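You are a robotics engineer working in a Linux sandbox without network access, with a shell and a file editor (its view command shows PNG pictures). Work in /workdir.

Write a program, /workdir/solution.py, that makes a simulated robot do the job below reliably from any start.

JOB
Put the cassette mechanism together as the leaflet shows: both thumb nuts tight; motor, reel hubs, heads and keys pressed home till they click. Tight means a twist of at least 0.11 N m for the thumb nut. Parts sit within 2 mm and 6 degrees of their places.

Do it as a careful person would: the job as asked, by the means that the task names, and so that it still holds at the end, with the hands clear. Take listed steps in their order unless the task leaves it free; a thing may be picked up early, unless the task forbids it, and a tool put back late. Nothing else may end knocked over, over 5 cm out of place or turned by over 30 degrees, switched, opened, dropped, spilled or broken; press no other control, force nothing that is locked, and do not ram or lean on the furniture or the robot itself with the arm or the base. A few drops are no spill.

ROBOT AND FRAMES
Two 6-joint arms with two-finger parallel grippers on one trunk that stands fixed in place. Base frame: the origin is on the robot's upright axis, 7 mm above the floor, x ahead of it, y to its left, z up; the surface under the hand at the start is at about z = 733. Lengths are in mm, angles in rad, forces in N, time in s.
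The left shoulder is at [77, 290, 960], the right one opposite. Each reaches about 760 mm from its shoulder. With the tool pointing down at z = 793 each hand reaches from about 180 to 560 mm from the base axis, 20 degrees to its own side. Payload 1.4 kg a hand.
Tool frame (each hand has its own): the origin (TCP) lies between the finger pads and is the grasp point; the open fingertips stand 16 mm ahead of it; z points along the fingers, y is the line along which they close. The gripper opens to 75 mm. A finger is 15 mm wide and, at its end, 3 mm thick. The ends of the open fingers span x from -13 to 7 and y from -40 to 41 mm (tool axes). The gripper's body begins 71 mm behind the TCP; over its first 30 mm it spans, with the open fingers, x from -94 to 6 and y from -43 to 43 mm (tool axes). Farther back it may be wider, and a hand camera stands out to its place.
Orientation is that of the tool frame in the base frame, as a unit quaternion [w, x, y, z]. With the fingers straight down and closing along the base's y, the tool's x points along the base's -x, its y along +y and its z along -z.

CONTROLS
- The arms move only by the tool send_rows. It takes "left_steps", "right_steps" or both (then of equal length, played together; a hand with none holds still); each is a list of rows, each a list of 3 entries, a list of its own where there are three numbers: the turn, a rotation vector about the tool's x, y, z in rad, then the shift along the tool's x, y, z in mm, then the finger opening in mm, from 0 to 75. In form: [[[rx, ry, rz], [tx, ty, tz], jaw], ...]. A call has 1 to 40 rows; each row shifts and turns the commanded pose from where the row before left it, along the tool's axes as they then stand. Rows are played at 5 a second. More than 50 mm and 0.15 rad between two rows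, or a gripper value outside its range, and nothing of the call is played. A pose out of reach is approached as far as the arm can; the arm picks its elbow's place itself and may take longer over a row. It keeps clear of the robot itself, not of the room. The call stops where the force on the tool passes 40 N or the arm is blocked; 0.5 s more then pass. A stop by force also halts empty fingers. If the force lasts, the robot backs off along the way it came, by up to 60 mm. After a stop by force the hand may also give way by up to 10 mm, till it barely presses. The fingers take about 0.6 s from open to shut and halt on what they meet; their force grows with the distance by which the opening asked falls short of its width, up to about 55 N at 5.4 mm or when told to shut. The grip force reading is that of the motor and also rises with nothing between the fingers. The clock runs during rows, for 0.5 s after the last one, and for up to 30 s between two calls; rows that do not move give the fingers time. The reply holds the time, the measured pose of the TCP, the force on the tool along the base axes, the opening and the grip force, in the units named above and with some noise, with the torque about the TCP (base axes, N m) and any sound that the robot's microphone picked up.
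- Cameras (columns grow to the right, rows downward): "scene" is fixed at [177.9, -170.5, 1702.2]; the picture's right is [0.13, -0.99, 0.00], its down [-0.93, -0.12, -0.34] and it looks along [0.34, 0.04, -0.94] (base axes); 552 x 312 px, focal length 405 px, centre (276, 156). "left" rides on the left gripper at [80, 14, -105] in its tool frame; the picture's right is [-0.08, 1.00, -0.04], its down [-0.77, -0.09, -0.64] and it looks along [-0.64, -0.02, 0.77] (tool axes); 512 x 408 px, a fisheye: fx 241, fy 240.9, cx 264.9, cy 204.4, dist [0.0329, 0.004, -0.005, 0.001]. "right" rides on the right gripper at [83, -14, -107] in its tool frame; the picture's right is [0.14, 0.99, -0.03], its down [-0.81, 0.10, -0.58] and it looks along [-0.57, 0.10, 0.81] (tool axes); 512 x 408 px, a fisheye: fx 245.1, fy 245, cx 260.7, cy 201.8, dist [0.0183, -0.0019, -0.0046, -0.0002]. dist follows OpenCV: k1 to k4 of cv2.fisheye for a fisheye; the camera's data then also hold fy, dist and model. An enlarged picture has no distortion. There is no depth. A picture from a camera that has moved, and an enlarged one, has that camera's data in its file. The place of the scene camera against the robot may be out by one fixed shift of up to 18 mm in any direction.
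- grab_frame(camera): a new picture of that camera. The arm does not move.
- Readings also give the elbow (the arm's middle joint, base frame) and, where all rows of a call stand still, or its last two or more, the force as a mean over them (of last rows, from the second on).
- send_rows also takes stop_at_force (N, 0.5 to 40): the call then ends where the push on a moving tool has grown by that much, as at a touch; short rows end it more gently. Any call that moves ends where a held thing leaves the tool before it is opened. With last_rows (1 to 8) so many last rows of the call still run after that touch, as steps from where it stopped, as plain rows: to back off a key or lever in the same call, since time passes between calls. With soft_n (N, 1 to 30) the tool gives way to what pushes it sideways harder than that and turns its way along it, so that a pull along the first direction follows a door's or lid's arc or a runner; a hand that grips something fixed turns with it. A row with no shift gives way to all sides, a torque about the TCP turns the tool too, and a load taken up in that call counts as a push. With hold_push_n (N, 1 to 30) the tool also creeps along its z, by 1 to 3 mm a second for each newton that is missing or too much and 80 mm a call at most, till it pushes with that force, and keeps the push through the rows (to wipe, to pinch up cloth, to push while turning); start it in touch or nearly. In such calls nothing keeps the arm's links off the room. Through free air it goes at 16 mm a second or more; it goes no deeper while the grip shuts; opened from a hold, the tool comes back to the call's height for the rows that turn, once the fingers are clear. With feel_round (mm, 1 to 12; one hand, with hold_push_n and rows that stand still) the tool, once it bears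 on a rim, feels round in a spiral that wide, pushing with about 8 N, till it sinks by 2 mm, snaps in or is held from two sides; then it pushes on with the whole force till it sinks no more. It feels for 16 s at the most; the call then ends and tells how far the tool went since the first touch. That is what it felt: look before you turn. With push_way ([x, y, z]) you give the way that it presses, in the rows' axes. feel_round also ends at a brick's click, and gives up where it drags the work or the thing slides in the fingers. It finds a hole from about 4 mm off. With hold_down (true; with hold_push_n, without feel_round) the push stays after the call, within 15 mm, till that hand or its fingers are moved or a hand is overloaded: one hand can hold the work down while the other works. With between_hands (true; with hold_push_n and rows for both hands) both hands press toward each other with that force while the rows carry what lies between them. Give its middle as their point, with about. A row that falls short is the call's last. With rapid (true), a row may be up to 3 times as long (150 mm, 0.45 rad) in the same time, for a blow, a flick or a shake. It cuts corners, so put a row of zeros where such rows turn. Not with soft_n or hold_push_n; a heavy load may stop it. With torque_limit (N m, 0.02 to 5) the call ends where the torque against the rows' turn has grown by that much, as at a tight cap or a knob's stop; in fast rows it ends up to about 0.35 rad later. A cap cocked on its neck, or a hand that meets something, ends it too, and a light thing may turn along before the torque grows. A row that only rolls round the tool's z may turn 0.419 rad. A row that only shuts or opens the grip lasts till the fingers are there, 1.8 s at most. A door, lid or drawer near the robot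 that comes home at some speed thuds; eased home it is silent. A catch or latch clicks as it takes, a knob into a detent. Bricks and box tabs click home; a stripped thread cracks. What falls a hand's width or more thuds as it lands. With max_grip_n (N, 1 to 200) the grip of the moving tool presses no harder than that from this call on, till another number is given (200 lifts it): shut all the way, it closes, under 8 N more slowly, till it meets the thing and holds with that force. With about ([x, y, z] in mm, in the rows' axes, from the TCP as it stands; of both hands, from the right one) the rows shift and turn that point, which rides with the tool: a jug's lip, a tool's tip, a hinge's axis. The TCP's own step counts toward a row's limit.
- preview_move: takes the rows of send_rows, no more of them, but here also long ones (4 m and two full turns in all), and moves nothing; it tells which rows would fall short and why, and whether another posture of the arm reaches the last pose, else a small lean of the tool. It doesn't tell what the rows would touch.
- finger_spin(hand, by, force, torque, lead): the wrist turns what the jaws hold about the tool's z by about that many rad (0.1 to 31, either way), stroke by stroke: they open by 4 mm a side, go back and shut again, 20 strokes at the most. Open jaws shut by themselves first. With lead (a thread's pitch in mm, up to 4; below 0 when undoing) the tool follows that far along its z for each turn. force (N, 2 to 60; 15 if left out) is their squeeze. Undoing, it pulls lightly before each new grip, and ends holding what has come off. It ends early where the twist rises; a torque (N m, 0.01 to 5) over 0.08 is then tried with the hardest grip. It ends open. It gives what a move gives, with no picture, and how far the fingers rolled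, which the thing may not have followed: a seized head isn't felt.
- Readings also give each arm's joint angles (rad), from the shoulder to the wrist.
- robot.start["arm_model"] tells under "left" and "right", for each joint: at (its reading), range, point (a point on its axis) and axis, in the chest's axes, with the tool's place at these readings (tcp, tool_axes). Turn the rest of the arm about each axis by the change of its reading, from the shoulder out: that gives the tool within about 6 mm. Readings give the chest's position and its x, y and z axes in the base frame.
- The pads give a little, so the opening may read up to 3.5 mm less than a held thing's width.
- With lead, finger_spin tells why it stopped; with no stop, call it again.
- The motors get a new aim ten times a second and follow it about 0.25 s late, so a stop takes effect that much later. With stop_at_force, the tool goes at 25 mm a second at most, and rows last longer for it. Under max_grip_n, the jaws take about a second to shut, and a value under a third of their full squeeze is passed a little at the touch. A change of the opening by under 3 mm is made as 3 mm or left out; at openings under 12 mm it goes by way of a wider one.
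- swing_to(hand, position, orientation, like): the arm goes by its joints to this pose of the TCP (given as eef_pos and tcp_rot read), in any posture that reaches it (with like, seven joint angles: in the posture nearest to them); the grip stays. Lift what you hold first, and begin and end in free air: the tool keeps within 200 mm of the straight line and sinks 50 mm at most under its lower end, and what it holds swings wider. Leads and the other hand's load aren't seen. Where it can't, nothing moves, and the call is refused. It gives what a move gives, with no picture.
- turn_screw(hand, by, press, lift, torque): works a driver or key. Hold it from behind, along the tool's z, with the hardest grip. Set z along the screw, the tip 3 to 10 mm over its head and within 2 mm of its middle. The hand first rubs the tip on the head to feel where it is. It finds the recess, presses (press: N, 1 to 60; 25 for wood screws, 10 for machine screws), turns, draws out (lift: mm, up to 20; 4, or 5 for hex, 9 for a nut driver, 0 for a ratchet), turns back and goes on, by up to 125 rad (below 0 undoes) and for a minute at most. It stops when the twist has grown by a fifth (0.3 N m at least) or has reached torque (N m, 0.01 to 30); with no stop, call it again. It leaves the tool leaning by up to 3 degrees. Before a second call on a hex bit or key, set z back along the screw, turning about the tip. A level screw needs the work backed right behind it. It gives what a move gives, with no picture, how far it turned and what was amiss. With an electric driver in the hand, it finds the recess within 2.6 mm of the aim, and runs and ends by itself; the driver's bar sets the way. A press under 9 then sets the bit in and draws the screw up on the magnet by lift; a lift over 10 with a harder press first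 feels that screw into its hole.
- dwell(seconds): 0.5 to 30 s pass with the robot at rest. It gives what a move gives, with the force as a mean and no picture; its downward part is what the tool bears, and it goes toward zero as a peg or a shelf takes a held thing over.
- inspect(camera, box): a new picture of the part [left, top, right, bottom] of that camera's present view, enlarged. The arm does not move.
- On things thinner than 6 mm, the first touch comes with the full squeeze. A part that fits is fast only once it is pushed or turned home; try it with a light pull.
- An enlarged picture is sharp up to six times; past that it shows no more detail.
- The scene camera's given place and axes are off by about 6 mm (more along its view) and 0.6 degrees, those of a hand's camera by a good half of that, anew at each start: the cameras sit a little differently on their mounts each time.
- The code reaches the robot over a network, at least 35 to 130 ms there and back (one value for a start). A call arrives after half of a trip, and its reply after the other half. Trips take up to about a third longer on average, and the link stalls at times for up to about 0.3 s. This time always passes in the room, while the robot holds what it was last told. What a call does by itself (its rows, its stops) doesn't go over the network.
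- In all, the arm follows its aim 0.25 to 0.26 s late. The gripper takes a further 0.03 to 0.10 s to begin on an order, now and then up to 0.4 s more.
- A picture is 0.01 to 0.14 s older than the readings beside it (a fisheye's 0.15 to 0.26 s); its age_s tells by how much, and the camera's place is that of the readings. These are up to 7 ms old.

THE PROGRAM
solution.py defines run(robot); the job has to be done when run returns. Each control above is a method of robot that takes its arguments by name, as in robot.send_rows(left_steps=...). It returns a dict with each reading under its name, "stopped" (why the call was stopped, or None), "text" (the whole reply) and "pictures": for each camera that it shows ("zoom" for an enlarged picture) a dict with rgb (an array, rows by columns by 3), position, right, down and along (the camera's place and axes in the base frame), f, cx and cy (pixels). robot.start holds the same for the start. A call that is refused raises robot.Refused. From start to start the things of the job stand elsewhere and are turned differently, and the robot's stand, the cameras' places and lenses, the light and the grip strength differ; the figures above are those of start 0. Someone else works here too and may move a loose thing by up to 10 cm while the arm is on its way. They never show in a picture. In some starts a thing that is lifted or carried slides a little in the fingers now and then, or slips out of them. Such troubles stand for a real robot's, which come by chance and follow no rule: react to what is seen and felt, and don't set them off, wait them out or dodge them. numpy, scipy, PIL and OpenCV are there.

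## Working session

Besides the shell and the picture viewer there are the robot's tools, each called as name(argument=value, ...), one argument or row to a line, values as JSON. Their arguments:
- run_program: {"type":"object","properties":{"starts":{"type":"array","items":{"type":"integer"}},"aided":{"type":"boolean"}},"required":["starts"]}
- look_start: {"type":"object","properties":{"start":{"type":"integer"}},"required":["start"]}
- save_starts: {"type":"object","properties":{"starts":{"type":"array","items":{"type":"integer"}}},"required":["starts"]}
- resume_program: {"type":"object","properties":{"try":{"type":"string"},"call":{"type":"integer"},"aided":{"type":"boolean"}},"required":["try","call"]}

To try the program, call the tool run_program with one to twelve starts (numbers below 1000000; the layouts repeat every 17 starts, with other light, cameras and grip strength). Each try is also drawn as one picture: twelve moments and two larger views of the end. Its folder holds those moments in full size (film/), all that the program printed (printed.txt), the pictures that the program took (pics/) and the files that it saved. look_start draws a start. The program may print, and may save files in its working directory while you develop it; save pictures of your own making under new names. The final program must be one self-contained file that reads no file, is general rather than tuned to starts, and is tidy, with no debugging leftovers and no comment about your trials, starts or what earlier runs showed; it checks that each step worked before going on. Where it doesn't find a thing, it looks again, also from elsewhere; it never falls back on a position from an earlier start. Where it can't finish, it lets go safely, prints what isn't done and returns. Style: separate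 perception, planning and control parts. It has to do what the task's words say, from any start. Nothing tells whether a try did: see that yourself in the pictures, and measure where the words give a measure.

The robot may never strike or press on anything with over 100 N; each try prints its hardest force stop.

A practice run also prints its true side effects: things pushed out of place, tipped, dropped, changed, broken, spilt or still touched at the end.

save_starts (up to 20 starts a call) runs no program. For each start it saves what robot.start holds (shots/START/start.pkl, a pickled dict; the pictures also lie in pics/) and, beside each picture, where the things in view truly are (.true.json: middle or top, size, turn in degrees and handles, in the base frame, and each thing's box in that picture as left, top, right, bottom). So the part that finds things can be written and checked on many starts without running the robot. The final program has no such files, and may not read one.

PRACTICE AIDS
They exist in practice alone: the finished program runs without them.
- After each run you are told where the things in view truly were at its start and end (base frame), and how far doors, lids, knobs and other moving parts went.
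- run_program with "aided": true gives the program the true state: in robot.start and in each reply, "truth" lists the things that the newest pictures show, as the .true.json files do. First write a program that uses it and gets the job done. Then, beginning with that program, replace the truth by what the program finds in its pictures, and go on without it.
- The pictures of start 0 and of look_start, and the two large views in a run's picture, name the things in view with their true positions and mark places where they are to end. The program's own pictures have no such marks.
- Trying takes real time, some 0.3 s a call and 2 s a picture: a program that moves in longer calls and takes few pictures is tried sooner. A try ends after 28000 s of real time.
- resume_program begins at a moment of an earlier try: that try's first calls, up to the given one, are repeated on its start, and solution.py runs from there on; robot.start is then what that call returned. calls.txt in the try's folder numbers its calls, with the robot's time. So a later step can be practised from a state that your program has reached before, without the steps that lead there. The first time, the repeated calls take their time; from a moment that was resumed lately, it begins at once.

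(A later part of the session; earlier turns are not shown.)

```bash
cd /workdir && cat src/s40_fitting.py src/s45_calibration.py
```

```text
# =====================================================================================
# PERCEPTION: fitting models to pictures
# =====================================================================================

Fit = namedtuple("Fit", "frame support count error information scale")


class View:
    """An undistorted picture, with the camera's frame (x right, y down, z along)."""

    def __init__(self, picture, frame):
        self.rgb = picture["rgb"]
        self.focal = picture["f"]
        self.centre = np.array([picture["cx"], picture["cy"]]) - 0.5
        self.size = np.array(self.rgb.shape[1::-1])
        self.frame = frame
        self.screens = []  # (model, frame, margin) of what may stand before the thing looked at
        self._slopes = {}

    @property
    def eye(self):
        return self.frame[:3, 3]

    def project(self, points):
        local = (np.asarray(points, float) - self.eye) @ self.frame[:3, :3]
        return local[..., :2] / np.maximum(local[..., 2:], 1e-3) * self.focal + self.centre

    def rays(self, pixels):
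        flat = (np.asarray(pixels, float) - self.centre) / self.focal
        return np.concatenate([flat, np.ones_like(flat[..., :1])], -1) @ self.frame[:3, :3].T

    def on_level(self, pixels, height):
        rays = self.rays(pixels)
        return self.eye + rays * (height - self.eye[2]) / np.minimum(rays[..., 2:], -1e-3)

    def shows(self, pixels, border=3):
        return ((pixels > border) & (pixels < self.size - 1 - border)).all(-1)

    def pixels_per_mm(self, point):
        return self.focal / max((point - self.eye) @ self.frame[:3, 2], 1.0)

    def among(self, things, point, radius):
        """The same view, screened by those solids of the things that may hide something near a point."""
        twin = copy.copy(self)
        twin.screens = list(self.screens)
        spot, reach = self.project(point), radius * self.pixels_per_mm(point)
        for model, frame in things:
            near = [solid._replace(style="hidden") for solid, hull in zip(model.solids, self.hulls(model, frame))
                    if solid.style != "print" and cv2.pointPolygonTest(hull, tuple(spot), True) > -1.3 * reach]
            if near:
                twin.screens.append((Model(near).scaled(model.scale), frame, 0.0))
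        return twin

    def hulls(self, model, frame):
        """The outlines of a model's solids in the picture."""
        pixels = np.clip(self.project(apply(frame, model.corners)), -1e5, 1e5).round().astype(np.int32)
        return [cv2.convexHull(own) for own in np.split(pixels, np.cumsum([2 * len(s.low) for s in model.solids])[:-1])]

    def covered(self, things):
        """A mask of the pixels that the things cover."""
        mask = np.zeros(self.rgb.shape[:2], np.uint8)
        for model, frame, *_ in things:
            for hull in self.hulls(model, frame):
                cv2.fillConvexPoly(mask, hull, 1)
        return mask

    def screened(self, points):
        hidden = np.zeros(len(points), bool)
        sight = unit(points - self.eye)
        for model, frame, margin in self.screens:
            middle = apply(frame, model.middle) - self.eye
            near = ~hidden & (middle @ middle - (sight @ middle) ** 2 < (model.radius + margin) ** 2)
            if near.any():
                back = inv(frame)
                hidden[near] = model.hides(apply(back, self.eye), apply(back, points[near]), margin)
        return hidden

    def slopes(self, blur):
        """Colour gradients along x and y, with dark tones stretched, and their noise level."""
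        if blur not in self._slopes:
            tones = cv2.GaussianBlur(18 * np.sqrt(self.rgb.astype(np.float32) + 12), (0, 0), blur)
            across = cv2.Sobel(tones, cv2.CV_32F, 1, 0, scale=blur / 8)
            down = cv2.Sobel(tones, cv2.CV_32F, 0, 1, scale=blur / 8)
            noise = np.median(np.linalg.norm(across[::5, ::5], axis=2))
            self._slopes[blur] = across, down, max(noise, 0.25)
        return self._slopes[blur]

    def edge_profiles(self, pixels, normals, steps, blur):
        """Strength, in noise levels, of edges that run square to the normals, at steps along them."""
        across, down, noise = self.slopes(blur)
        at = (pixels[:, None] + normals[:, None] * steps[:, None]).astype(np.float32)
        gx, gy = (cv2.remap(g, at[..., 0], at[..., 1], cv2.INTER_LINEAR) for g in (across, down))
        nx, ny = normals.astype(np.float32).T[:, :, None, None]
        square = ((gx * nx + gy * ny) ** 2).sum(2)
        askew = ((gy * nx - gx * ny) ** 2).sum(2)
        return np.sqrt(square) * (square / (square + askew + 1e-9)) ** 2 / noise


def outline(view, model, frame, most=None):
    """Visible edge points of a model: their numbers, pixels, picture normals and lengths (px)."""
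    chosen = model.visible_edges(apply(inv(frame), view.eye), most)
    points = apply(frame, model.points[chosen])
    pixels = view.project(points)
    keep = view.shows(pixels)
    keep[keep] = ~view.screened(points[keep])
    chosen, points, pixels = chosen[keep], points[keep], pixels[keep]
    run = (view.project(points + 0.01 * model.tangents[chosen] @ frame[:3, :3].T) - pixels) * 100
    return chosen, pixels, unit(run)[:, ::-1] * (1, -1), np.linalg.norm(run, axis=1) * model.lengths[chosen]


def nearest_edges(view, pixels, normals, reach):
    """Offset along each normal to the likeliest edge within reach, and the belief in it (0..1)."""
    blur = 0.9 if reach < 7 else 1.6
    steps = np.linspace(-reach - 1, reach + 1, 2 * int(min(reach + 4, 30)) + 1)
    profile = view.edge_profiles(pixels, normals, steps, blur)
    before, here, after = profile[:, :-2], profile[:, 1:-1], profile[:, 2:]
    belief = here ** 2 / (here ** 2 + 16) * ((here >= before) & (here > after) & (here > 2))
    best = (belief * here ** 0.15 * np.exp(-1.5 * (steps[1:-1] / reach) ** 2)).argmax(1)
    pick = np.arange(len(pixels)), best
    bend = np.minimum(before[pick] - 2 * here[pick] + after[pick], -1e-6)
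    return steps[best + 1] + 0.5 * (before[pick] - after[pick]) / bend * (steps[1] - steps[0]), belief[pick]


def stiffness(turns, shifts, frame=np.eye(4)):
    """Information matrix of a guessed frame that is good to so many rad and mm along the axes it is given in."""
    change = np.kron(np.eye(2), frame[:3, :3])
    return change.T / np.r_[np.broadcast_to(turns, 3), np.broadcast_to(shifts, 3)] ** 2 @ change


def edge_equations(view, model, frame, reach, most):
    """For each edge point: how a step [turn, shift, growth] moves it, its offset, belief and weight."""
    chosen, pixels, normals, lengths = outline(view, model, frame, most)
    if len(chosen) < 3:
        return np.zeros((0, 7)), np.zeros(0), np.zeros(0), np.zeros(0)
    offsets, belief = nearest_edges(view, pixels, normals, reach)
    relative = inv(view.frame) @ frame
    own = model.points[chosen]
    local = apply(relative, own)
    pull = np.c_[normals, -(normals * local[:, :2]).sum(1) / local[:, 2]] * (view.focal / local[:, 2:])
    pull = pull @ relative[:3, :3]
    rows = np.c_[np.cross(own, pull), pull, (own * pull).sum(1)]
    return rows, np.where(belief > 0, offsets, 0), belief, np.minimum(lengths / 4, 1)


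def fit(views, model, frame, prior, reaches=(8, 5, 3, 2, 2), anchor=None, most=700, resize=False):
    """Pull a model's edges onto those of the views; prior ties the pose to the anchor."""
    anchor = frame if anchor is None else anchor
    tie = np.zeros((7, 7))
    tie[:6, :6], tie[6, 6] = prior, 1e2 if resize else 1e14
    scale, result = 1.0, Fit(frame, 0.0, 0, 9.0, prior, 1.0)
    for reach in reaches:
        sized = model.scaled(scale) if resize else model
        rows, offsets, belief, size = (np.concatenate(column) for column in zip(
            *[edge_equations(view, sized, frame, reach, most) for view in views]))
        if len(rows) < 12:
            return result._replace(support=0.0)
        back = np.r_[step_between(frame, anchor), 0]
        step = np.zeros(7)
        for width in np.array([0.8, 0.5, 0.3, 0.25]) * reach:
            weight = belief * size / (1 + ((offsets - rows @ step) / width) ** 2) ** 2 / (0.4 * reach) ** 2
            information = (rows.T * weight) @ rows + tie
            step = np.linalg.solve(information, (rows.T * weight) @ offsets + tie @ back)
        frame, scale = nudge(frame, step), scale * (1 + step[6])
        left = offsets - rows @ step
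        agree = belief * size * np.exp(-0.5 * (left / 1.2) ** 2)
        result = Fit(frame, agree.sum() / size.sum(), agree.sum(),
                     np.sqrt((agree * left ** 2).sum() / (agree.sum() + 1e-9)), information[:6, :6], scale)
    return result


class EdgeMap:
    """Coarse maps of edges by direction around a point, for trying many poses quickly.
    Poses are shifted on their level, or else across the view."""

    DIRECTIONS, SIZE = 12, 192

    def __init__(self, view, point, cell, level=True):
        self.view, self.level = view, level
        self.pitch = max(1.0, cell * view.pixels_per_mm(point))
        self.corner = view.project(point) - self.pitch * self.SIZE / 2
        across, down, noise = view.slopes(0.9 if self.pitch < 2.5 else 1.6)
        xx, xy, yy = (across * across).sum(2), (across * down).sum(2), (down * down).sum(2)
        strength = (xx + yy) / (xx + yy + 30 * noise ** 2)
        grow = np.ones((int(self.pitch * 1.5) | 1,) * 2, np.uint8)
        grid = np.c_[np.eye(2) * self.pitch, self.corner]
        maps = []
        for angle in np.arange(self.DIRECTIONS) * np.pi / self.DIRECTIONS:
            c, s = float(np.cos(angle)), float(np.sin(angle))
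            share = (c * c * xx + 2 * c * s * xy + s * s * yy) / (xx + yy + 1e-6)
            coarse = cv2.warpAffine(cv2.dilate(strength * cv2.pow(share, 6), grow), grid, (self.SIZE,) * 2,
                                    flags=cv2.WARP_INVERSE_MAP | cv2.INTER_LINEAR)
            maps.append(cv2.GaussianBlur(coarse, (0, 0), 0.8))
        self.maps = np.array(maps)
        self.maps -= 0.5 * self.maps.mean(0)

    def place(self, model, frame, span):
        """The best shift of a model by up to span cells: (score, shifted frame)."""
        _, pixels, normals, lengths = outline(self.view, model, frame, 260)
        cells = np.round((pixels - self.corner) / self.pitch).astype(int) - span
        usable = ((cells >= 0) & (cells < self.SIZE - 2 * span)).all(1)
        if usable.sum() < 15:
            return -1.0, frame
        direction = np.round(heading(normals.T) / np.pi * self.DIRECTIONS).astype(int) % self.DIRECTIONS
        windows = np.lib.stride_tricks.sliding_window_view(self.maps, (2 * span + 1,) * 2, (1, 2))
        weights = (lengths[usable] / lengths.sum()).astype(np.float32)
        scores = np.tensordot(weights, windows[direction[usable], cells[usable, 1], cells[usable, 0]], 1)
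        row, column = np.unravel_index(scores.argmax(), scores.shape)
        middle = apply(frame, model.middle)
        aim = self.view.project(middle) + self.pitch * np.array([column - span, row - span])
        ray, normal = self.view.rays(aim), EZ if self.level else middle - self.view.eye
        target = self.view.eye + ray * ((middle - self.view.eye) @ normal) / (ray @ normal)
        return scores.max(), shift(target - middle) @ frame

    def best(self, model, frames, span, count):
        placed = sorted((self.place(model, frame, span) for frame in frames), key=lambda p: -p[0])
        return placed[:count]


# =====================================================================================
# PERCEPTION: where the hands truly are
# =====================================================================================

# What the motors tell of an arm: its joints, and the side (-1..1) of its play that each lies on.
Posture = namedtuple("Posture", "joints play")
Sighting = namedtuple("Sighting", "hand posture seen")  # seen: the chassis, at unit scale, from the camera


def gravity_torques(hand, joints):
    """Rough torques (N m) of the arm's own weight on its joints."""
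    frames = link_frames(hand, joints)
    pivots = [ARM_BASE[hand]] + [frame[..., :3, 3] for frame in frames[:5]]
    middles = [(a + b) / 2 for a, b in zip(pivots, pivots[1:])] + [(frames[5] @ (-40, 0, -105, 1))[..., :3]]
    weights = 0.00981 * np.array([0, 1.5, 1.0, 0.45, 0.4, 0.7])
    torques = []
    for k, axis in enumerate(JOINT_AXES):
        lever = sum(w * (middle - pivots[k]) for w, middle in zip(weights[k:], middles[k:]))
        torques.append(lever[..., 0] * frames[k][..., 1, axis] - lever[..., 1] * frames[k][..., 0, axis])
    return np.stack(torques, -1)


def base_alignment():
    """The step of an arm's base that best makes up for joint offsets and sag over the workspace."""
    by_base, by_joints = [], []
    for place in itertools.product((210, 370), (-130, 130), (-160, -40)):
        tool = pose(TOOL_DOWN, ARM_BASE["left"] + place)
        joints = backward("left", tool)
        moves = jacobian("left", joints, tool[:3, 3])[3:]
        by_base.append(np.c_[np.cross(np.eye(3), place).T, np.eye(3)])
        by_joints.append(np.c_[moves, moves * gravity_torques("left", joints)])
    return -np.linalg.pinv(np.vstack(by_base)) @ np.vstack(by_joints)


class Calibration:
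    """The arms' errors, the cameras' seats, and the chassis' place and scale, from sightings of it."""

    # Rows: joint offsets, sag for each N m, play (degrees); steps of the camera and the base (degrees, mm).
    UNITS = np.array([[DEG] * 6] * 3 + [[DEG] * 3 + [1] * 3] * 2)
    USUAL = UNITS * [[0] * 6, [0, 0.06, 0.04, 0.5, 1.1, 0], [-0.12, -0.03, 0, -0.01, -0.03, -0.05], [0] * 6, [0] * 6]
    SPREAD = UNITS * [[1, 0.7, 0.7, 2.5, 2.5, 3.5], [1e-3, 0.05, 0.08, 0.4, 0.4, 0.1],
                      [0.04, 0.02, 0.02, 0.02, 0.02, 0.02], [0.25] * 3 + [4] * 3, [0.4] * 3 + [2.5] * 3]

    def __init__(self, mounts):
        self.given_mounts = mounts
        self.errors = {hand: self.USUAL.copy() for hand in SIDES}
        self.alignment = base_alignment()
        self.chassis, self.scale = np.eye(4), 0.96
        self.sightings = []
        self.finger_fits = []  # (hand, the tool from the camera, root of the information)

    def mount(self, hand):
        """The camera's frame in the tool's."""
        return nudge(self.given_mounts[hand], self.errors[hand][3])

    def _base(self, hand):
        step = self.alignment @ self.errors[hand][:2].ravel() + self.errors[hand][4]
        return shift(step[3:]) @ turn(step[:3], ARM_BASE[hand])

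    def _true_joints(self, hand, posture):
        offsets, sag, play = self.errors[hand][:3]
        return posture.joints + offsets + sag * gravity_torques(hand, posture.joints) + play * posture.play

    def tool(self, hand, posture):
        return self._base(hand) @ forward(hand, self._true_joints(hand, posture))

    def motor_joints(self, hand, tools, play=0.0):
        """What the motors read when the tool truly is at these frames."""
        wanted = joints = backward(hand, inv(self._base(hand)) @ tools)
        for _ in range(2):
            joints = joints + wanted - self._true_joints(hand, Posture(joints, play))
        return joints

    def add(self, hand, posture, seen):
        self.sightings.append(Sighting(hand, posture, pose(seen[:3, :3], seen[:3, 3] / self.scale)))

    def solve(self):
        stacks = {}
        for hand in SIDES:
            own = [s for s in self.sightings if s.hand == hand]
            if own:
                stacks[hand] = (Posture(*np.swapaxes([s.posture for s in own], 0, 1)), np.array([s.seen for s in own]))

        def misfit(x):
            self.chassis, self.scale = pose(rot(x[3] * DEG * EZ), x[:3]), x[4] / 100
            self.errors = dict(zip(SIDES, self.USUAL + self.SPREAD * x[5:].reshape(2, 5, 6)))
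            terms = [x[5:], [(self.scale - 0.96) / 0.05], 1e-3 * (x - start)[:4]]
            for hand, (postures, seen) in stacks.items():
                seen = seen.copy()
                seen[:, :3, 3] *= self.scale
                off = shift(-CHASSIS_MIDDLE) @ inv(self.chassis) @ self.tool(hand, postures) @ self.mount(hand)
                off = off @ seen @ shift(CHASSIS_MIDDLE)
                doubt = 0.3 + np.linalg.norm(seen[:, :3, 3], axis=1, keepdims=True) / 1000
                scaled = np.c_[rotvec(off) / 0.007 / doubt, off[:, :3, 3] / doubt].ravel()
                terms.append(scaled / (1 + (scaled / 3) ** 2) ** 0.3)
            for hand, seen, root in self.finger_fits:
                terms.append(root @ step_between(seen, inv(self.mount(hand))))
            return np.concatenate(terms)

        start = np.r_[self.chassis[:3, 3], heading(self.chassis[:3, 0]) / DEG, self.scale * 100,
                      np.ravel([(self.errors[hand] - self.USUAL) / self.SPREAD for hand in SIDES])]
        misfit(least_squares(misfit, start, method="lm", ftol=1e-4, x_scale=1.0).x)
```

```bash
cd /workdir && cat src/s50_looking.py src/s55_parts.py
```

```text
# =====================================================================================
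# PERCEPTION: taking pictures; finding the fingers, the board and the chassis
# =====================================================================================


def camera_frame(picture):
    left, _, right = np.linalg.svd(np.c_[picture["right"], picture["down"], picture["along"]])
    return pose(left @ right, picture["position"])


def fisheye_pixels(lens, points):
    """Where points in the camera's frame lie in its plain picture."""
    x, y, z = np.moveaxis(points, -1, 0)
    aside = np.hypot(x, y) + 1e-9
    angle = np.arctan2(aside, z)
    spread = angle * np.polyval(np.r_[lens["dist"][::-1], 1], np.minimum(angle, 1.5) ** 2) / aside
    return np.stack([lens["cx"] + lens["f"] * spread * x, lens["cy"] + lens["fy"] * spread * y], -1)


class Camera:
    """A hand's camera."""

    BODY = Model([loft(oblong(100, 110, (-44, 0)), -101, -58, "black", style="hidden")])

    def __init__(self, robot, arm):
        self.robot, self.arm = robot, arm
        self.lens = robot.start["pictures"][arm.hand]

    @property
    def frame(self):
        return self.arm.tool @ self.arm.calibration.mount(self.arm.hand)

    def whole(self):
        return self.robot.grab_frame(camera=self.arm.hand)["pictures"][self.arm.hand]

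    def view(self, point, radius):
        """An enlarged view of what lies within radius of a point."""
        frame = self.frame
        local = apply(inv(frame), point)
        size = np.array(self.lens["rgb"].shape[1::-1])
        half = np.clip(self.lens["f"] * np.arctan(radius / np.linalg.norm(local)), size[0] / 12, 150)
        middle = np.clip(fisheye_pixels(self.lens, local), half + (40, 0), size - half - (40, 0))
        box = [int(edge) for edge in np.r_[middle - half, middle + half]]
        view = View(self.robot.inspect(camera=self.arm.hand, box=box)["pictures"]["zoom"], frame)
        view.screens = [(finger_model(self.arm.width), self.arm.tool, 0.8), (self.BODY, self.arm.tool, 0)]
        return view


def find_fingers(view, tool, opening):
    """Fit the fingers as their own camera sees them."""
    view.screens = []
    model = finger_model(opening)
    edges = EdgeMap(view, apply(tool, model.middle), 0.9, level=False)
    guesses = edges.best(model, [shift(view.frame[:3, 2] * depth) @ tool for depth in np.arange(-12, 13, 3)], 16, 3)
    return max((fit([view], model, guess, stiffness(0.006, 6), anchor=tool) for _, guess in guesses),
               key=lambda result: result.support)


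def find_board(pictures):
    """The chassis' frame, roughly, from where the green board lies in fisheye pictures."""
    cell, level = 5.0, 745.0
    steps = np.arange(-750, 750, cell)
    points = np.stack(np.broadcast_arrays(450 + steps, steps[:, None], level), -1)
    total, count = np.zeros((2,) + points.shape[:2], np.float32)
    for picture in pictures:
        local = apply(inv(camera_frame(picture)), points)
        colours = cv2.remap(picture["rgb"].astype(np.float32), fisheye_pixels(picture, local).astype(np.float32), None,
                            cv2.INTER_LINEAR)
        seen = (colours.sum(2) > 90) & (local[..., 2] > 50)
        green = np.log((colours[..., 1] + 10) / (colours[..., 0] + 10))
        total += np.clip(green - np.median(green[seen]), 0, 0.25) * seen
        count += seen
    green, found = total / np.maximum(count, 1), []
    for degrees in range(-75, 76, 2):
        warp = cv2.getRotationMatrix2D((len(steps) / 2,) * 2, degrees, 1)
        turned = cv2.warpAffine(green, warp, green.shape)
        board, around, chassis = (cv2.boxFilter(turned, -1, (int(a / cell) | 1, int(b / cell) | 1), normalize=False)
                                  for a, b in ((290, 695), (370, 775), (135, 185)))
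        _, score, _, where = cv2.minMaxLoc(2 * board - around - 2 * chassis)
        middle = points[0, 0] + np.r_[cv2.invertAffineTransform(warp) @ (*where, 1) * cell, -BOARD_TOP]
        found.append((score, pose(rot((degrees - 90) * DEG * EZ), middle) @ shift(-CHASSIS_MIDDLE)))
    return max(found, key=lambda pair: pair[0])[1]


def find_chassis(view, model, guess):
    """Fit the chassis near a guess; failing that, search widely around it."""
    reaches = (15, 10, 7, 5, 3, 2, 2)
    result = fit([view], model, guess, stiffness(0.03, 10), reaches)
    if result.support > 0.6:
        return result
    edges = EdgeMap(view, apply(guess, model.middle), 3)
    guesses = [guess @ turn(degrees * DEG * EZ, model.middle) @ shift(0, 0, rise)
               for degrees in range(-15, 16, 3) for rise in range(-30, 31, 15)]
    return max([result] + [fit([view], model, frame, stiffness(0.06, 15), reaches)
                           for _, frame in edges.best(model, guesses, 30, 4)], key=lambda result: result.support)


def leaflet_frame(bench, behind, yaw=0.0):
    """The leaflet's frame if it stands so far behind the chassis."""
    return bench.frame @ shift(20, behind, TABLE_TOP * bench.scale) @ turn(yaw * EZ) @ turn(LEAFLET_LEAN * EX)


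def find_leaflet(views, bench):
    """Fit the leaflet's place and size; it stands on the table behind the board."""
    model = Model(leaflet_solids(), 3)
    guesses = [leaflet_frame(bench, behind, yaw * DEG) for behind in (140, 190) for yaw in range(-24, 25, 4)]
    prior = stiffness((0.002, 0.002, 0.1), (20, 20, 0.5), guesses[0])
    fits = []
    for view in views:
        edges = EdgeMap(view, apply(leaflet_frame(bench, 165), model.middle), 4.5)
        for size in (0.88, 0.92, 0.96, 1.0, 1.04):
            frame = edges.best(model.scaled(size), guesses, 16, 1)[0][1]
            result = fit(views, model.scaled(size), frame, prior, (10, 8, 6, 4, 3, 3), resize=True)
            fits.append(result._replace(scale=size * result.scale))
    return max(fits, key=lambda result: result.count)


def read_key_order(view, leaflet):
    """The keys from left to right by their colours in the leaflet's last drawing; None if it isn't clear."""
    model = Model(top_view_solids()).scaled(leaflet.scale)
    _, guess = EdgeMap(view, apply(leaflet.frame, model.middle), 1.2).place(model, leaflet.frame, 16)
    drawing = fit([view], model, guess, stiffness(0.03, 15), (10, 7, 5, 3, 2))
    rim = np.array([(x, y) for x in (-3.5, -2, 2, 3.5) for y in (-3, 3)])
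    pixels = view.project(apply(drawing.frame, leaflet.scale * np.insert(np.array(DRAWN_KEYS)[:, None] + rim, 2, 0, 2)))
    if drawing.support < 0.4 or not view.shows(pixels).all():
        return None
    colours = np.log(np.median(cv2.remap(view.rgb, pixels.astype(np.float32), None, cv2.INTER_LINEAR), 1) + 10.0)
    redness = colours[:, 0] - colours[:, 1]
    green, *plain, red = np.argsort(redness)
    grey, white = sorted(plain, key=lambda k: colours[k].sum())
    if min(redness[red] - redness[grey], redness[grey] - redness[green], (colours[white] - colours[grey]).mean()) < 0.1:
        return None
    return [{red: "record key", green: "play key", grey: "wind key", white: "stop key"}[k] for k in range(4)]


# =====================================================================================
# PERCEPTION: finding the parts
# =====================================================================================


def fit_part(views, kind, frame, prior, anchor=None, off=1.2):
    """Fit a part from a frame that is about off mm wrong: first its plain shape, then its teeth."""
    anchor = frame if anchor is None else anchor
    reach = max(4, off * max(view.pixels_per_mm(frame[:3, 3]) for view in views))
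    frame = fit(views, kind.plain, frame, prior, np.geomspace(reach, 3.5, 4), anchor, 350).frame
    if kind.plain is not kind.model:
        phases = [turn(2 * np.pi * k / 4 / kind.repeats * EZ) for k in range(4)]
        frame = max((fit(views, kind.model, frame @ phase, prior, (reach / 2 + 1, 3), anchor @ phase, 350)
                     for phase in phases), key=lambda result: result.support).frame
    if kind.round:
        anchor = anchor @ turn(step_between(anchor, frame)[2] * EZ)
    return fit(views, kind.model, frame, prior, (3, 2, 2), anchor)


def refind_lying(view, kind, frame):
    """Fit a part that should lie about as it was seen before."""
    edges = EdgeMap(view, apply(frame, kind.model.middle), max(0.6, kind.model.radius / 50))
    prior = stiffness((0.04, 0.04, 0.2), (6, 6, 1.5), frame)
    guesses = [shift(0, 0, rise) @ frame for rise in (-4, 0, 4)]
    return max((fit_part([view], kind, guess, prior, frame) for _, guess in edges.best(kind.plain, guesses, 22, 2)),
               key=lambda result: result.support)


def refind_held(view, kind, frame, tool):
    """Fit a part in the fingers, between whose pads it may have slid or turned."""
    prior = stiffness((0.05, 0.1, 0.05), (2, 0.5, 2), inv(tool) @ frame)
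    result = fit_part([view], kind, frame, prior)
    if result.support > 0.7:
        return result
    edges = EdgeMap(view, apply(frame, kind.model.middle), max(0.6, kind.model.radius / 50), level=False)
    guesses = [shift(depth * unit(frame[:3, 3] - view.eye)) @ turn(degrees * DEG * tool[:3, 1], apply(tool, (0, 0, 12))) @ frame
               for degrees in range(-24, 25, 6) for depth in (-5, 0, 5)]
    return max([result] + [fit_part([view], kind, guess, prior, frame) for _, guess in edges.best(kind.plain, guesses, 16, 3)],
               key=lambda result: result.support)


# What the parts' colours may look like: least and most of log(red / green), log(blue / green), log(brightness).
COLOURS = {"white": ((-0.2, -0.4, 4.5), (0.3, 0.2, 6)), "steel": ((-0.3, -0.6, 3.8), (0.6, 0.2, 6)),
           "black": ((-0.3, -0.6, 2), (0.3, 0.2, 4.4)), "yellow": ((0, -2, 4), (0.5, -0.55, 6)),
           "brass": ((-0.1, -2, 3.5), (0.55, -0.3, 6)), "blue": ((-1, 0.1, 3), (0, 1, 6)),
           "red": ((0.45, -1, 3), (2, 0.4, 6)), "green": ((-1.5, -1, 3), (-0.25, 0, 6)),
           "maroon": ((0.25, -1.1, 3), (0.9, 0.1, 5))}


def colour_misfit(view, kind, frame):
    """How far the colour seen where the part would be lies outside what it may be."""
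    pixels = view.rgb[view.covered([(kind.plain, frame)]) > view.covered(view.screens[:1])]
    if len(pixels) < 20:
        return 1.0
    red, green, blue = np.log(np.median(pixels, 0) + 10.0)
    seen = np.array([red - green, blue - green, (red + green + blue) / 3])
    return np.linalg.norm(seen - np.clip(seen, *COLOURS[kind.colour]))


def unexplained_spots(view, bench):
    """Points where the picture shows something compact that isn't known yet, the plainest first."""
    across, down, noise = view.slopes(0.9)
    xx, xy, yy = (across * across).sum(2), (across * down).sum(2), (down * down).sum(2)
    leaflet = Model(leaflet_solids()[:1], 99).scaled(bench.leaflet.scale), bench.leaflet.frame
    known = view.covered([view.screens[0], leaflet] + bench.things()[2:])
    for model in (bench.board, bench.chassis):
        column, row = outline(view, model, bench.frame)[1].round().astype(int).T
        known[row, column] = 1
    known |= (view.rgb.max(2) < 8)
    weight = (1 - cv2.dilate(known, cv2.getStructuringElement(cv2.MORPH_ELLIPSE, (9, 9)))) / (xx + yy + 60 * noise ** 2)
    xx, xy, yy = (cv2.GaussianBlur(term * weight, (0, 0), 8) for term in (xx, xy, yy))
    roundness = (xx + yy) / 2 - np.hypot((xx - yy) / 2, xy)
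    peaks = np.argwhere((roundness > 0.025) & (roundness == cv2.dilate(roundness, np.ones((15, 15), np.uint8))))
    peaks = peaks[np.argsort(-roundness[tuple(peaks.T)])]
    return view.on_level(peaks[:, ::-1], bench.board_top + 3)


def guesses_at(bench, kind, eye, spot, unusual):
    """Frames in which a part may lie on the line of sight to a spot: the usual ways, or all others."""
    usual = len(kind.stands) if "head" in kind.name else 1
    floors = bench.floors(spot, kind.model.radius + 8)
    slope = unit([bench.beyond_board(spot + axis) - bench.beyond_board(spot) for axis in np.eye(3)])
    lies = [(down, floor, 0) for down in (kind.rests[usual:] if unusual else kind.rests[:usual]) for floor in floors]
    if unusual and len(floors) > 1:
        lies += [(down, floors[0], degrees) for down in kind.rests[:usual] for degrees in (13, 26, 39)]
    frames = []
    for down, floor, degrees in lies:
        for yaw in [0] if kind.round and abs(down[2]) > 0.99 else np.arange(0, 360, 8 if kind.model.radius > 40 else 15):
            frame = turn(degrees * DEG * np.cross(EZ, slope)) @ kind.resting(down, yaw * DEG, np.zeros(3))
            middle = apply(frame, kind.model.middle)
            height = floor + middle[2] - kind.foot(frame)
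            frames.append(shift(eye + (spot - eye) * (height - eye[2]) / (spot[2] - eye[2]) - middle) @ frame)
    return frames


def recognise(view, bench, spot, kinds):
    """The part of one of these kinds that the view shows at a spot, or None."""
    view = view.among(bench.things(), spot, 45)
    maps, best = {}, (0, None, None)
    for unusual in (False, True):
        guesses = []
        for kind in kinds:
            cell = 2.2 if kind.model.radius > 40 else 1.0
            edges = maps[cell] = maps.get(cell) or EdgeMap(view, spot, cell)
            span = int((0.7 * kind.model.radius + 5) / cell)
            guesses += [(score - colour_misfit(view, kind, frame), kind, frame)
                        for score, frame in edges.best(kind.plain, guesses_at(bench, kind, view.eye, spot, unusual), span, 4)]
        for _, kind, frame in sorted(guesses, key=lambda guess: -guess[0])[:7]:
            tilt = 0.15 if unusual else 0.03
            result = fit_part([view], kind, frame, stiffness((tilt, tilt, 0.2), (6, 6, 3), frame), off=2)
            if result.count > 12:
                best = max(best, (result.support - colour_misfit(view, kind, result.frame), kind, result.frame),
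                           key=lambda option: option[0])
        if best[0] > 0.72:
            break
    return Part(*best[1:]) if best[0] > 0.5 else None
```

```bash
cd /workdir && cat src/s60_planning.py src/s70_arm.py
```

```text
# =====================================================================================
# PLANNING: free room, routes and places to look from
# =====================================================================================

PLATFORM = loft(oblong(240, 860, (50, 0)), 790, 870, "black")  # the plate that carries the arms


def finger_points():
    """Points on the shut fingers in the tool's frame; the last column tells how each moves as they open."""
    points = []
    for z in np.r_[np.arange(16, -12, -3.5), np.arange(-12, -40, -4.5)]:
        back, inner, outer = (np.interp(-z, -FINGER[:, 0], FINGER[:, k]) for k in (1, 2, 3))
        across = np.linspace(back, FINGER_FRONT, 5)
        section = [(x, outer) for x in across] + [(x, inner) for x in (across if z > 15 else across[::4])]
        points += [(x, side * y, z, 1, side / 2) for x, y in section for side in (1, -1)]
    return np.array(points, np.float32)


def body_points(camera):
    """Points on the gripper's body, the wrist and the camera, in the same form."""
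    points = [(x, y, z) for x in np.linspace(-94, 6, 6) for y in np.linspace(-43, 43, 5) for z in (-71, -101)
              if x in (-94, 6) or abs(y) == 43]
    points += [(x, y, z) for x, y in circle(38, 6, (-44, 0)) for z in (-135, -170, -205)]
    points += [camera + corner for corner in itertools.product((-11, 11), repeat=3)]
    points += [camera + (x, 0, -12) for x in (-30, -55)]
    return np.c_[points, np.ones(len(points)), np.zeros(len(points))].astype(np.float32)


def placed(frames, points, openings=0.0):
    """Such points for an array of frames, as x, y and z arrays."""
    columns = np.concatenate([frames[:, :3], frames[:, :3, 1:2] * np.reshape(openings, (-1, 1, 1))], 2)
    return np.swapaxes(columns.astype(np.float32), 0, 1) @ points.T


class Room:
    """Maps of how high things stand, each thing widened by a tight, an easy or a wide margin."""

    CORNER, SIZE = np.array([40, -760]), (960, 1520)
    FINGERS = finger_points()

    def __init__(self, bench, calibration, without=None):
        self.bench, self.calibration = bench, calibration
        self.bodies = {hand: body_points(calibration.mount(hand)[:3, 3]) for hand in SIDES}
        solids = [moved(solid, frame * (model.scale, model.scale, model.scale, 1))
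                  for model, frame in bench.things(without) for solid in model.solids]
        self.heights = np.full(self.SIZE, bench.table_top, np.float32)
        self._paint(self.heights, solids + self._leaflet_steps())
        self.tight, self.easy = (cv2.dilate(self.heights, cv2.getStructuringElement(cv2.MORPH_ELLIPSE, (n, n)))
                                 for n in (3, 7))
        self.wide = self.heights.copy()
        self._paint(self.wide, [PLATFORM])
        self.wide = cv2.dilate(self.wide, np.ones((21, 21), np.uint8))
        self.transit = np.maximum(self.wide, np.float32(bench.board_top + 24))

    def _leaflet_steps(self):
        """The leaning leaflet as a stair that stands a little before it, with its prop behind."""
        frame, (width, height) = self.bench.leaflet.frame, LEAFLET_SIZE * self.bench.leaflet.scale + 16
        strips = [moved(loft(oblong(width, 6, (0, y)), -4, 3, "white"), frame) for y in np.arange(3, height, 6)]
        return strips + [strips[-1]._replace(low=strips[-1].low + 80 * unit(frame[:3, 1] * (1, 1, 0)))]

    def _paint(self, heights, solids):
        for corners in sorted((np.vstack([s.low, s.high]) for s in solids), key=lambda c: c[:, 2].max()):
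            hull = cv2.convexHull(np.round((corners[:, 1::-1] - self.CORNER[::-1]) * 16).astype(np.int32))
            cv2.fillConvexPoly(heights, hull, float(corners[:, 2].max()), shift=4)

    def level(self, heights, x, y):
        rows = np.clip(x - np.float32(self.CORNER[0] - 0.5), 0, self.SIZE[0] - 1).astype(np.int32)
        columns = np.clip(y - np.float32(self.CORNER[1] - 0.5), 0, self.SIZE[1] - 1).astype(np.int32)
        return heights.ravel()[rows * self.SIZE[1] + columns]

    def clearance(self, heights, tools, points, openings=0.0):
        """For each tool frame, the least height of the points over a map."""
        openings, least = np.broadcast_to(openings, len(tools)), [np.zeros(0)]
        for k in range(0, len(tools), 1500):
            x, y, z = placed(tools[k:k + 1500], points, openings[k:k + 1500])
            least.append((z - self.level(heights, x, y)).min(1))
        return np.concatenate(least)

    def roomy(self, tools, widths):
        """Whether the fingers can open generously there."""
        return self.clearance(self.easy, tools, self.FINGERS, widths + EASY_GAP) > TIP_CLEARANCE

    def pose_costs(self, hand, tools, widths):
        """How awkward it is to come straight down to each tool frame; inf where it can't be done."""
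        shape = tools.shape[:-2]
        tools, widths = tools.reshape(-1, 4, 4), np.broadcast_to(widths, shape).ravel()
        costs = np.zeros(len(tools))
        left = np.flatnonzero((tools[:, 2, 2] < -0.5) & (tools[:, 1, 3] * SIDES[hand] > -230))
        left = left[self.clearance(self.tight, tools[left], self.FINGERS[:20], widths[left] + TIGHT_GAP) > TIP_CLEARANCE]
        for rise in (0, 45):
            room = joint_room(self.calibration.motor_joints(hand, shift(0, 0, rise) @ tools[left]))
            costs[left] += 0.06 / np.maximum(room, 0.02)
            left = left[room > 0.03]
        body = self.clearance(self.wide, tools[left], self.bodies[hand])
        costs[left] += 5 / np.maximum(body, 3)
        left = left[body > 4]
        left = left[self.clearance(self.tight, tools[left], self.FINGERS, widths[left] + TIGHT_GAP) > TIP_CLEARANCE]
        result = np.full(len(tools), np.inf)
        result[left] = costs[left] + 3 * (1 + tools[left, 2, 2]) + 1.5 * ~self.roomy(tools[left], widths[left])
        return result.reshape(shape)

    def passable(self, hand, corners, points, opening):
        """Whether the arm keeps clear on straight joint moves through these postures."""
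        joints = np.vstack([np.linspace(a, b, 2 + int(np.abs(b - a).max() / 0.02)) for a, b in zip(corners, corners[1:])])
        tools = self.calibration.tool(hand, Posture(joints, 0.0))
        clear = self.clearance(self.transit, tools, points, opening)
        gone = np.r_[0, np.cumsum(np.linalg.norm(np.diff(tools[:, :2, 3], axis=0), axis=1))]
        needed = np.minimum(np.minimum(clear[0] + 0.7 * gone, clear[-1] + 0.7 * (gone[-1] - gone)) - 3, 14)
        return (clear > needed).all()

    def route(self, hand, start, goal, opening, load=()):
        """Postures to go through from start to goal; load: the corners of what is held, in the tool's frame."""
        points = np.vstack([self.FINGERS[::3], self.bodies[hand]] + [np.r_[corner, 1, 0] for corner in load])
        ends = forward(hand, np.array([start, goal]))
        inward = unit((ARM_BASE[hand] - ends[:, :3, 3]) * (1, 1, 0))
        for rise, retreat in ((0, 0), (20, 0), (40, 0), (70, 0), (40, 50), (70, 90), (120, 0), (120, 90), (190, 0), (190, 130)):
            raised = ends.copy()
            raised[:, 2, 3] = np.maximum(ends[:, 2, 3], ends[:, 2, 3].min() + rise)
            raised[:, :3, 3] += inward * np.clip(ends[:, :1, 3] - 400, 0, retreat)
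            vias = list(np.clip(backward(hand, raised), JOINT_LOW + 0.02, JOINT_HIGH - 0.02))
            halfway = (vias[0] + vias[1]) / 2
            for middle in ([], [halfway + (0, -0.1, 0.08, 0, 0, 0)], [halfway + (0, -0.3, 0.3, 0, 0, 0)]):
                corners = [start, vias[0], *middle, vias[1], goal]
                if joint_room(np.array(corners[1:-1])).min() > 0 and self.passable(hand, corners, points, opening):
                    return corners[1:]
        return None

    def free_spots(self, count):
        """Points spread over the bare board, within easy reach of an arm."""
        bare = (np.abs(self.heights - self.bench.board_top) < 0.5).astype(np.uint8)
        space = cv2.distanceTransform(bare, cv2.DIST_L2, 3)[::8, ::8]
        spots = np.argwhere(space > 26) * 8 + self.CORNER
        reach = np.array([np.linalg.norm(spots - base[:2], axis=1) for base in ARM_BASE.values()])
        worth = np.minimum(space[space > 26], 80) - 0.1 * reach.max(0) - np.maximum(reach.min(0) - 480, 0)
        worth -= np.maximum(260 - spots[:, 0], 0)
        chosen, apart = [], np.full(len(spots), 90.0)
        for _ in range(min(count, len(spots))):
            chosen.append(spots[np.argmax(worth + 1.5 * apart)])
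            apart = np.minimum(apart, np.linalg.norm(spots - chosen[-1], axis=1))
        return [np.r_[spot, self.bench.board_top] for spot in chosen]

    def lies_free(self, kind, frame):
        """Whether a part would touch nothing but the board there."""
        low, high = kind.plain.corners.min(0), kind.plain.corners.max(0)
        grid = np.stack(np.meshgrid(*[np.linspace(a, b, 2 + int((b - a) / 14)) for a, b in zip(low, high)]), -1)
        x, y, _ = apply(frame, grid.reshape(-1, 3)).T
        return np.abs(self.level(self.wide, x, y) - self.bench.board_top).max() < 0.5


class Lookouts:
    """A stock of safe postures above the bench, from which to choose where a hand's camera looks from."""

    BEST_SIGHT = unit([0, -0.35, 1])  # in the camera's frame, clear of the fingers

    def __init__(self, hand, room):
        draw = np.random.default_rng(1).uniform
        count = 12000
        joints = draw((-1.5, -0.6, 0.7, 0, -0.7, -1.7), (1.5, 1.3, 2.6, 0, 0.7, 1.7), (count, 6))
        joints[:, 3] = np.pi - draw(-0.3, 1.1, count) - joints[:, 1] - joints[:, 2]
        tools = room.calibration.tool(hand, Posture(joints, 0.0))
        height, aside = tools[:, 2, 3] - room.bench.board_top, tools[:, 1, 3] * SIDES[hand]
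        good = np.flatnonzero((joint_room(joints) > 0.1) & (height < 260) & (aside > -120) & (aside < 470)
                              & (tools[:, 0, 3] > 220))
        points = np.vstack([room.FINGERS[::3], room.bodies[hand]])
        good = good[room.clearance(cv2.dilate(room.transit, np.ones((51, 51), np.uint8)), tools[good], points, 75) > 45]
        self.joints, self.cameras = joints[good], tools[good] @ room.calibration.mount(hand)

    def sight(self, points):
        """For each lookout and point: its distance, the sine of the view's slope, its angle off the best line."""
        rays = np.reshape(points, (1, -1, 3)) - self.cameras[:, None, :3, 3]
        distance = np.linalg.norm(rays, axis=2)
        along = (rays * (self.cameras[:, None, :3, :3] @ self.BEST_SIGHT)).sum(2) / distance
        return distance, -rays[..., 2] / distance, np.arccos(np.clip(along, -1, 1))

    def costs(self, point, distance, steepness=0.75):
        """How poorly each lookout shows a point from about that far, and at least that steeply."""
        away, slope, off = (column[:, 0] for column in self.sight(point))
        return (np.log(away / distance) / 0.25) ** 2 + (off / 0.3) ** 4 + (np.maximum(steepness - slope, 0) / 0.12) ** 2


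# =====================================================================================
# PLANNING: how to take a part, and where to
# =====================================================================================

EASY_GAP, TIGHT_GAP = 10.0, 4.5  # how much wider than a part the fingers open
TIP_CLEARANCE = 0.8
REGRASP_COST = 6.0

# grasp: the tool in the part's frame; goal: the part's frame where it is let go, or None for its seat.
Carry = namedtuple("Carry", "hand grasp width opening goal cost")


class Grasps:
    """The ways to hold a kind of part, by grip and side, by angle round the closing line, and by place on the pads."""

    STEP = 10 * DEG
    ON_PAD = np.array([(x, 0, 16 - depth) for x in (-4, -0.5, 3) for depth in (0.5, 2, 3.5, 5)])

    def __init__(self, kind):
        frames, costs, widths = [], [], []
        for grip, side in itertools.product(kind.grips, (1,) if kind.round else (1, -1)):
            closing = side * np.eye(3)[grip.axis]
            along = np.array([rot(angle * closing) @ (EX if grip.axis == 2 else -EZ)
                              for angle in np.arange(0, 2 * np.pi - 1e-6, self.STEP)])
            rotations = np.stack([np.cross(closing, along), np.broadcast_to(closing, along.shape), along], -1)
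            tools = np.array([[pose(r, grip.middle - r @ place) for place in self.ON_PAD] for r in rotations])
            frames.append(tools)
            costs.append(self._costs(grip, tools))
            widths.append(np.full(tools.shape[:2], grip.size[grip.axis]))
        self.frames, self.costs, self.widths = np.array(frames), np.array(costs), np.array(widths)

    @staticmethod
    def _costs(grip, tools):
        """Grasps cost the more, the less of the grip's faces the pads cover."""
        spread = np.array(list(itertools.product(np.linspace(-0.45, 0.45, 10), repeat=2)))
        face = grip.middle + np.insert(spread, grip.axis, 0, 1) * grip.size
        x, _, z = np.moveaxis((face - tools[..., None, :3, 3]) @ tools[..., :3, :3], -1, 0)
        covered = np.clip(np.minimum(np.minimum(15.5 - z, FINGER_FRONT - x), x + 8.5) / 2, 0, 1).mean(-1)
        extent = np.linalg.norm(np.delete(grip.size, grip.axis)) * covered ** (0.7 if grip.size.min() > 2 else 1)
        costs = np.where(extent > 0.7, 10 / np.maximum(extent, 0.7), np.inf)
        if grip.flanged:
            lowest = placed(tools.reshape(-1, 4, 4), Room.FINGERS)[2].min(1).reshape(costs.shape)
            costs[lowest < grip.middle[2] - grip.size[2] / 2 + TIP_CLEARANCE] = np.inf
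        return costs


class CarryPlanner:
    """Finds the next carry on a part's cheapest way to its seat, by way of the board where needed."""

    def __init__(self, room, kind, seat_frame):
        self.room, self.kind, self.grasps = room, kind, Grasps(kind)
        self.to_seat = self._holding(seat_frame[None])[0][0]
        self.stops = None

    def _holding(self, frames):
        """Cost, by frame, hand and grasp, of holding the part there; and as which of its twins."""
        usable = np.isfinite(self.grasps.costs)
        costs = np.full((len(frames), len(SIDES)) + usable.shape, np.inf, np.float32)
        twins = np.zeros(costs.shape, np.uint8)
        batch = max(1, 48 // len(self.kind.twins))
        for k in range(0, len(frames), batch):
            tools = (frames[k:k + batch, None] @ self.kind.twins)[:, :, None] @ self.grasps.frames[usable]
            for h, hand in enumerate(SIDES):
                each = self.room.pose_costs(hand, tools, self.grasps.widths[usable])
                costs[k:k + batch, h][:, usable], twins[k:k + batch, h][:, usable] = each.min(1), each.argmin(1)
        return costs, twins

    def _survey_stops(self):
        """For each hand and grasp, the best way to set the part down so that it gets to its seat later."""
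        kind = self.kind
        frames = np.array([frame for spot in self.room.free_spots(10) for down in kind.stands
                           for yaw in np.arange(0, 360, 360 if kind.round and down[2] else 60 if kind.round else 20)
                           for frame in [kind.resting(down, yaw * DEG, spot)] if self.room.lies_free(kind, frame)])
        frames = frames.reshape(-1, 4, 4)
        holding, twins = self._holding(frames)
        setting, leans = holding.copy(), np.zeros(holding.shape, np.int8)
        most = int(kind.lean * DEG / Grasps.STEP + 0.01)
        for lean in range(-most, most + 1):
            askew = np.roll(holding, -lean, 3) + np.float32(0.5 * abs(lean) ** 1.4)
            leans[askew < setting], setting = lean, np.minimum(setting, askew)
        onward, totals = self.to_seat, setting
        for _ in range(3):
            worth = (holding + (self.grasps.costs + onward).astype(np.float32)).min((1, 2, 3, 4), keepdims=True)
            totals = setting + worth + REGRASP_COST
            onward = np.minimum(self.to_seat, totals.min(0, initial=np.inf))
        self.stops = frames, twins, leans, totals

    def plan(self, frame, avoid=()):
        """The best carry from where the part lies, or None; avoid: (hand, tool frame) of picks that failed."""
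        taking, twins = (array[0] for array in self._holding(frame[None]))
        grasps = self.kind.twins[twins] @ self.grasps.frames
        taking = taking + self.grasps.costs
        for hand, tool in avoid:
            h = list(SIDES).index(hand)
            taking[h] += 4 * (np.abs((frame @ grasps[h] - tool)[..., :3, :3]).max((-1, -2)) < 0.3)
        totals = taking + self.to_seat
        if totals.min() > 2.2 * REGRASP_COST:
            if self.stops is None:
                self._survey_stops()
            totals = np.minimum(totals, taking + self.stops[3].min(0, initial=np.inf))
        best = np.unravel_index(totals.argmin(), totals.shape)
        if not np.isfinite(totals[best]):
            return None
        width = self.grasps.widths[best[1:]]
        gap = EASY_GAP if self.room.roomy((frame @ grasps[best])[None], width)[0] else TIGHT_GAP
        goal = None if taking[best] + self.to_seat[best] <= totals[best] else self._stop(*best) @ inv(grasps[best])
        return Carry(list(SIDES)[best[0]], grasps[best], width, width + gap, goal, totals[best])

    def _stop(self, hand, grip, angle, place):
        """The tool's frame where a part held like this is best let go."""
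        frames, twins, leans, totals = self.stops
        stop = totals[:, hand, grip, angle, place].argmin()
        angle = (angle + int(leans[stop, hand, grip, angle, place])) % totals.shape[3]
        return frames[stop] @ self.kind.twins[twins[stop, hand, grip, angle, place]] @ self.grasps.frames[grip, angle, place]


# =====================================================================================
# CONTROL: one arm
# =====================================================================================


class Setback(Exception):
    """A step didn't go as planned; it may be tried again."""


def read_tool(reply, hand):
    w, x, y, z = reply[f"{hand}_tcp_rot"]
    return pose(Rotation.from_quat([x, y, z, w]).as_matrix(), reply[f"{hand}_eef_pos"])


class Arm:
    """Drives an arm by its joints, making up for their friction and play, and pushes through their springs."""

    LAG = DEG * np.array([0.13, 0.42, 0.25, 0.15, 0.27, 0.23])  # how far friction keeps a joint behind
    DEAD_BAND = LAG + np.abs(Calibration.USUAL[2])
    STIFFNESS = np.array([80, 80, 80, 10, 10, 10.0])  # N m a radian

    def __init__(self, robot, hand, calibration):
        self.robot, self.hand, self.calibration = robot, hand, calibration
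        self.opening, self.play, self.clicked = 75.0, np.zeros(6), False
        self._read(robot.start)
        self.command = self.joints

    def _read(self, reply):
        self.read_tool = read_tool(reply, self.hand)
        self.joints = backward(self.hand, self.read_tool)
        self.width = reply[f"{self.hand}_gripper_width"]
        self.force = np.array(reply[f"{self.hand}_contact_force"])
        self.torque = np.array(reply[f"{self.hand}_wrist_torque"])
        self.clicked |= "click" in reply["text"]

    @property
    def posture(self):
        return Posture(self.joints, self.play)

    @property
    def tool(self):
        return self.calibration.tool(self.hand, self.posture)

    def _rows(self, target):
        """Rows that take the command to these joints."""
        for count in itertools.count(1):
            frames = forward(self.hand, np.linspace(self.command, target, count + 1))
            steps = np.array([step_between(a, b) for a, b in zip(frames, frames[1:])])
            if np.linalg.norm(steps[:, :3], axis=1).max() < 0.145 and np.linalg.norm(steps[:, 3:], axis=1).max() < 45:
                self.play = np.clip(self.play + (target - self.command) / self.DEAD_BAND, -1, 1)
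                self.command = target
                return [[step[:3].tolist(), step[3:].tolist(), float(self.opening)] for step in steps]

    def follow(self, postures, **options):
        """Command these joints one after the other."""
        rows = [row for posture in postures for row in self._rows(posture)]
        for k in range(0, len(rows), 40):
            reply = self.robot.send_rows(**{f"{self.hand}_steps": rows[k:k + 40]}, **options)
            self._read(reply)
            if reply["stopped"]:
                self.command = self.joints + self.play * self.LAG
                raise Setback(f"the {self.hand} arm was stopped: {reply['stopped']}")

    def _trim(self):
        """In free air, what the joints miss beyond their lag tells how the command has drifted."""
        drift = self.joints + self.play * self.LAG - self.command
        self.command = self.command + drift - np.clip(0.4 * drift, -0.15 * DEG, 0.15 * DEG)

    def go(self, postures):
        """Move through free air and come to rest."""
        self.follow(list(postures) + [postures[-1]] * 2)
        self._trim()

    def joints_for(self, tool):
        return self.calibration.motor_joints(self.hand, tool)

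    def descent(self, tool, height, pace=2.0):
        """Commands that bring the tool straight down to a frame, each joint arriving from a known side."""
        heights = np.r_[np.arange(0, min(height, 3 * pace), pace), np.arange(3 * pace, height - 1, 4 * pace), height][::-1]
        tools = np.array([shift(0, 0, h) @ tool for h in heights])
        change = self.joints_for(tools[-1]) - self.joints_for(tools[0])
        way = np.where(change > -0.005 * DEG * height, 1.0, -1.0)
        line = self.calibration.motor_joints(self.hand, tools, way) + way * self.LAG
        run_up = line[0] - way * np.maximum(2 * self.DEAD_BAND + 0.2 * DEG - np.abs(change), 0)
        return [run_up, run_up] + list(line)

    def ascent(self, height):
        tool = self.tool
        return [self.joints_for(shift(0, 0, h) @ tool) for h in np.linspace(0, height, 2 + int(height / 9))[1:]]

    def pushing(self, point, force, twist=0.0):
        """The change of command that presses down at a point (N) and turns clockwise about it (N m)."""
        moves = jacobian(self.hand, self.joints, apply(self.read_tool @ inv(self.tool), point))
        down = self.read_tool[:3, :3] @ self.tool[:3, :3].T @ -EZ
        torques = np.r_[twist * down, force * down / 1000] @ moves
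        return torques * (1 / self.STIFFNESS + self.calibration.errors[self.hand][1]) + self.LAG * np.tanh(
            torques / (self.STIFFNESS * self.LAG))

    def set_fingers(self, opening, **options):
        self.opening = min(opening, 75.0)
        self.follow([self.command] * 2, **options)
```

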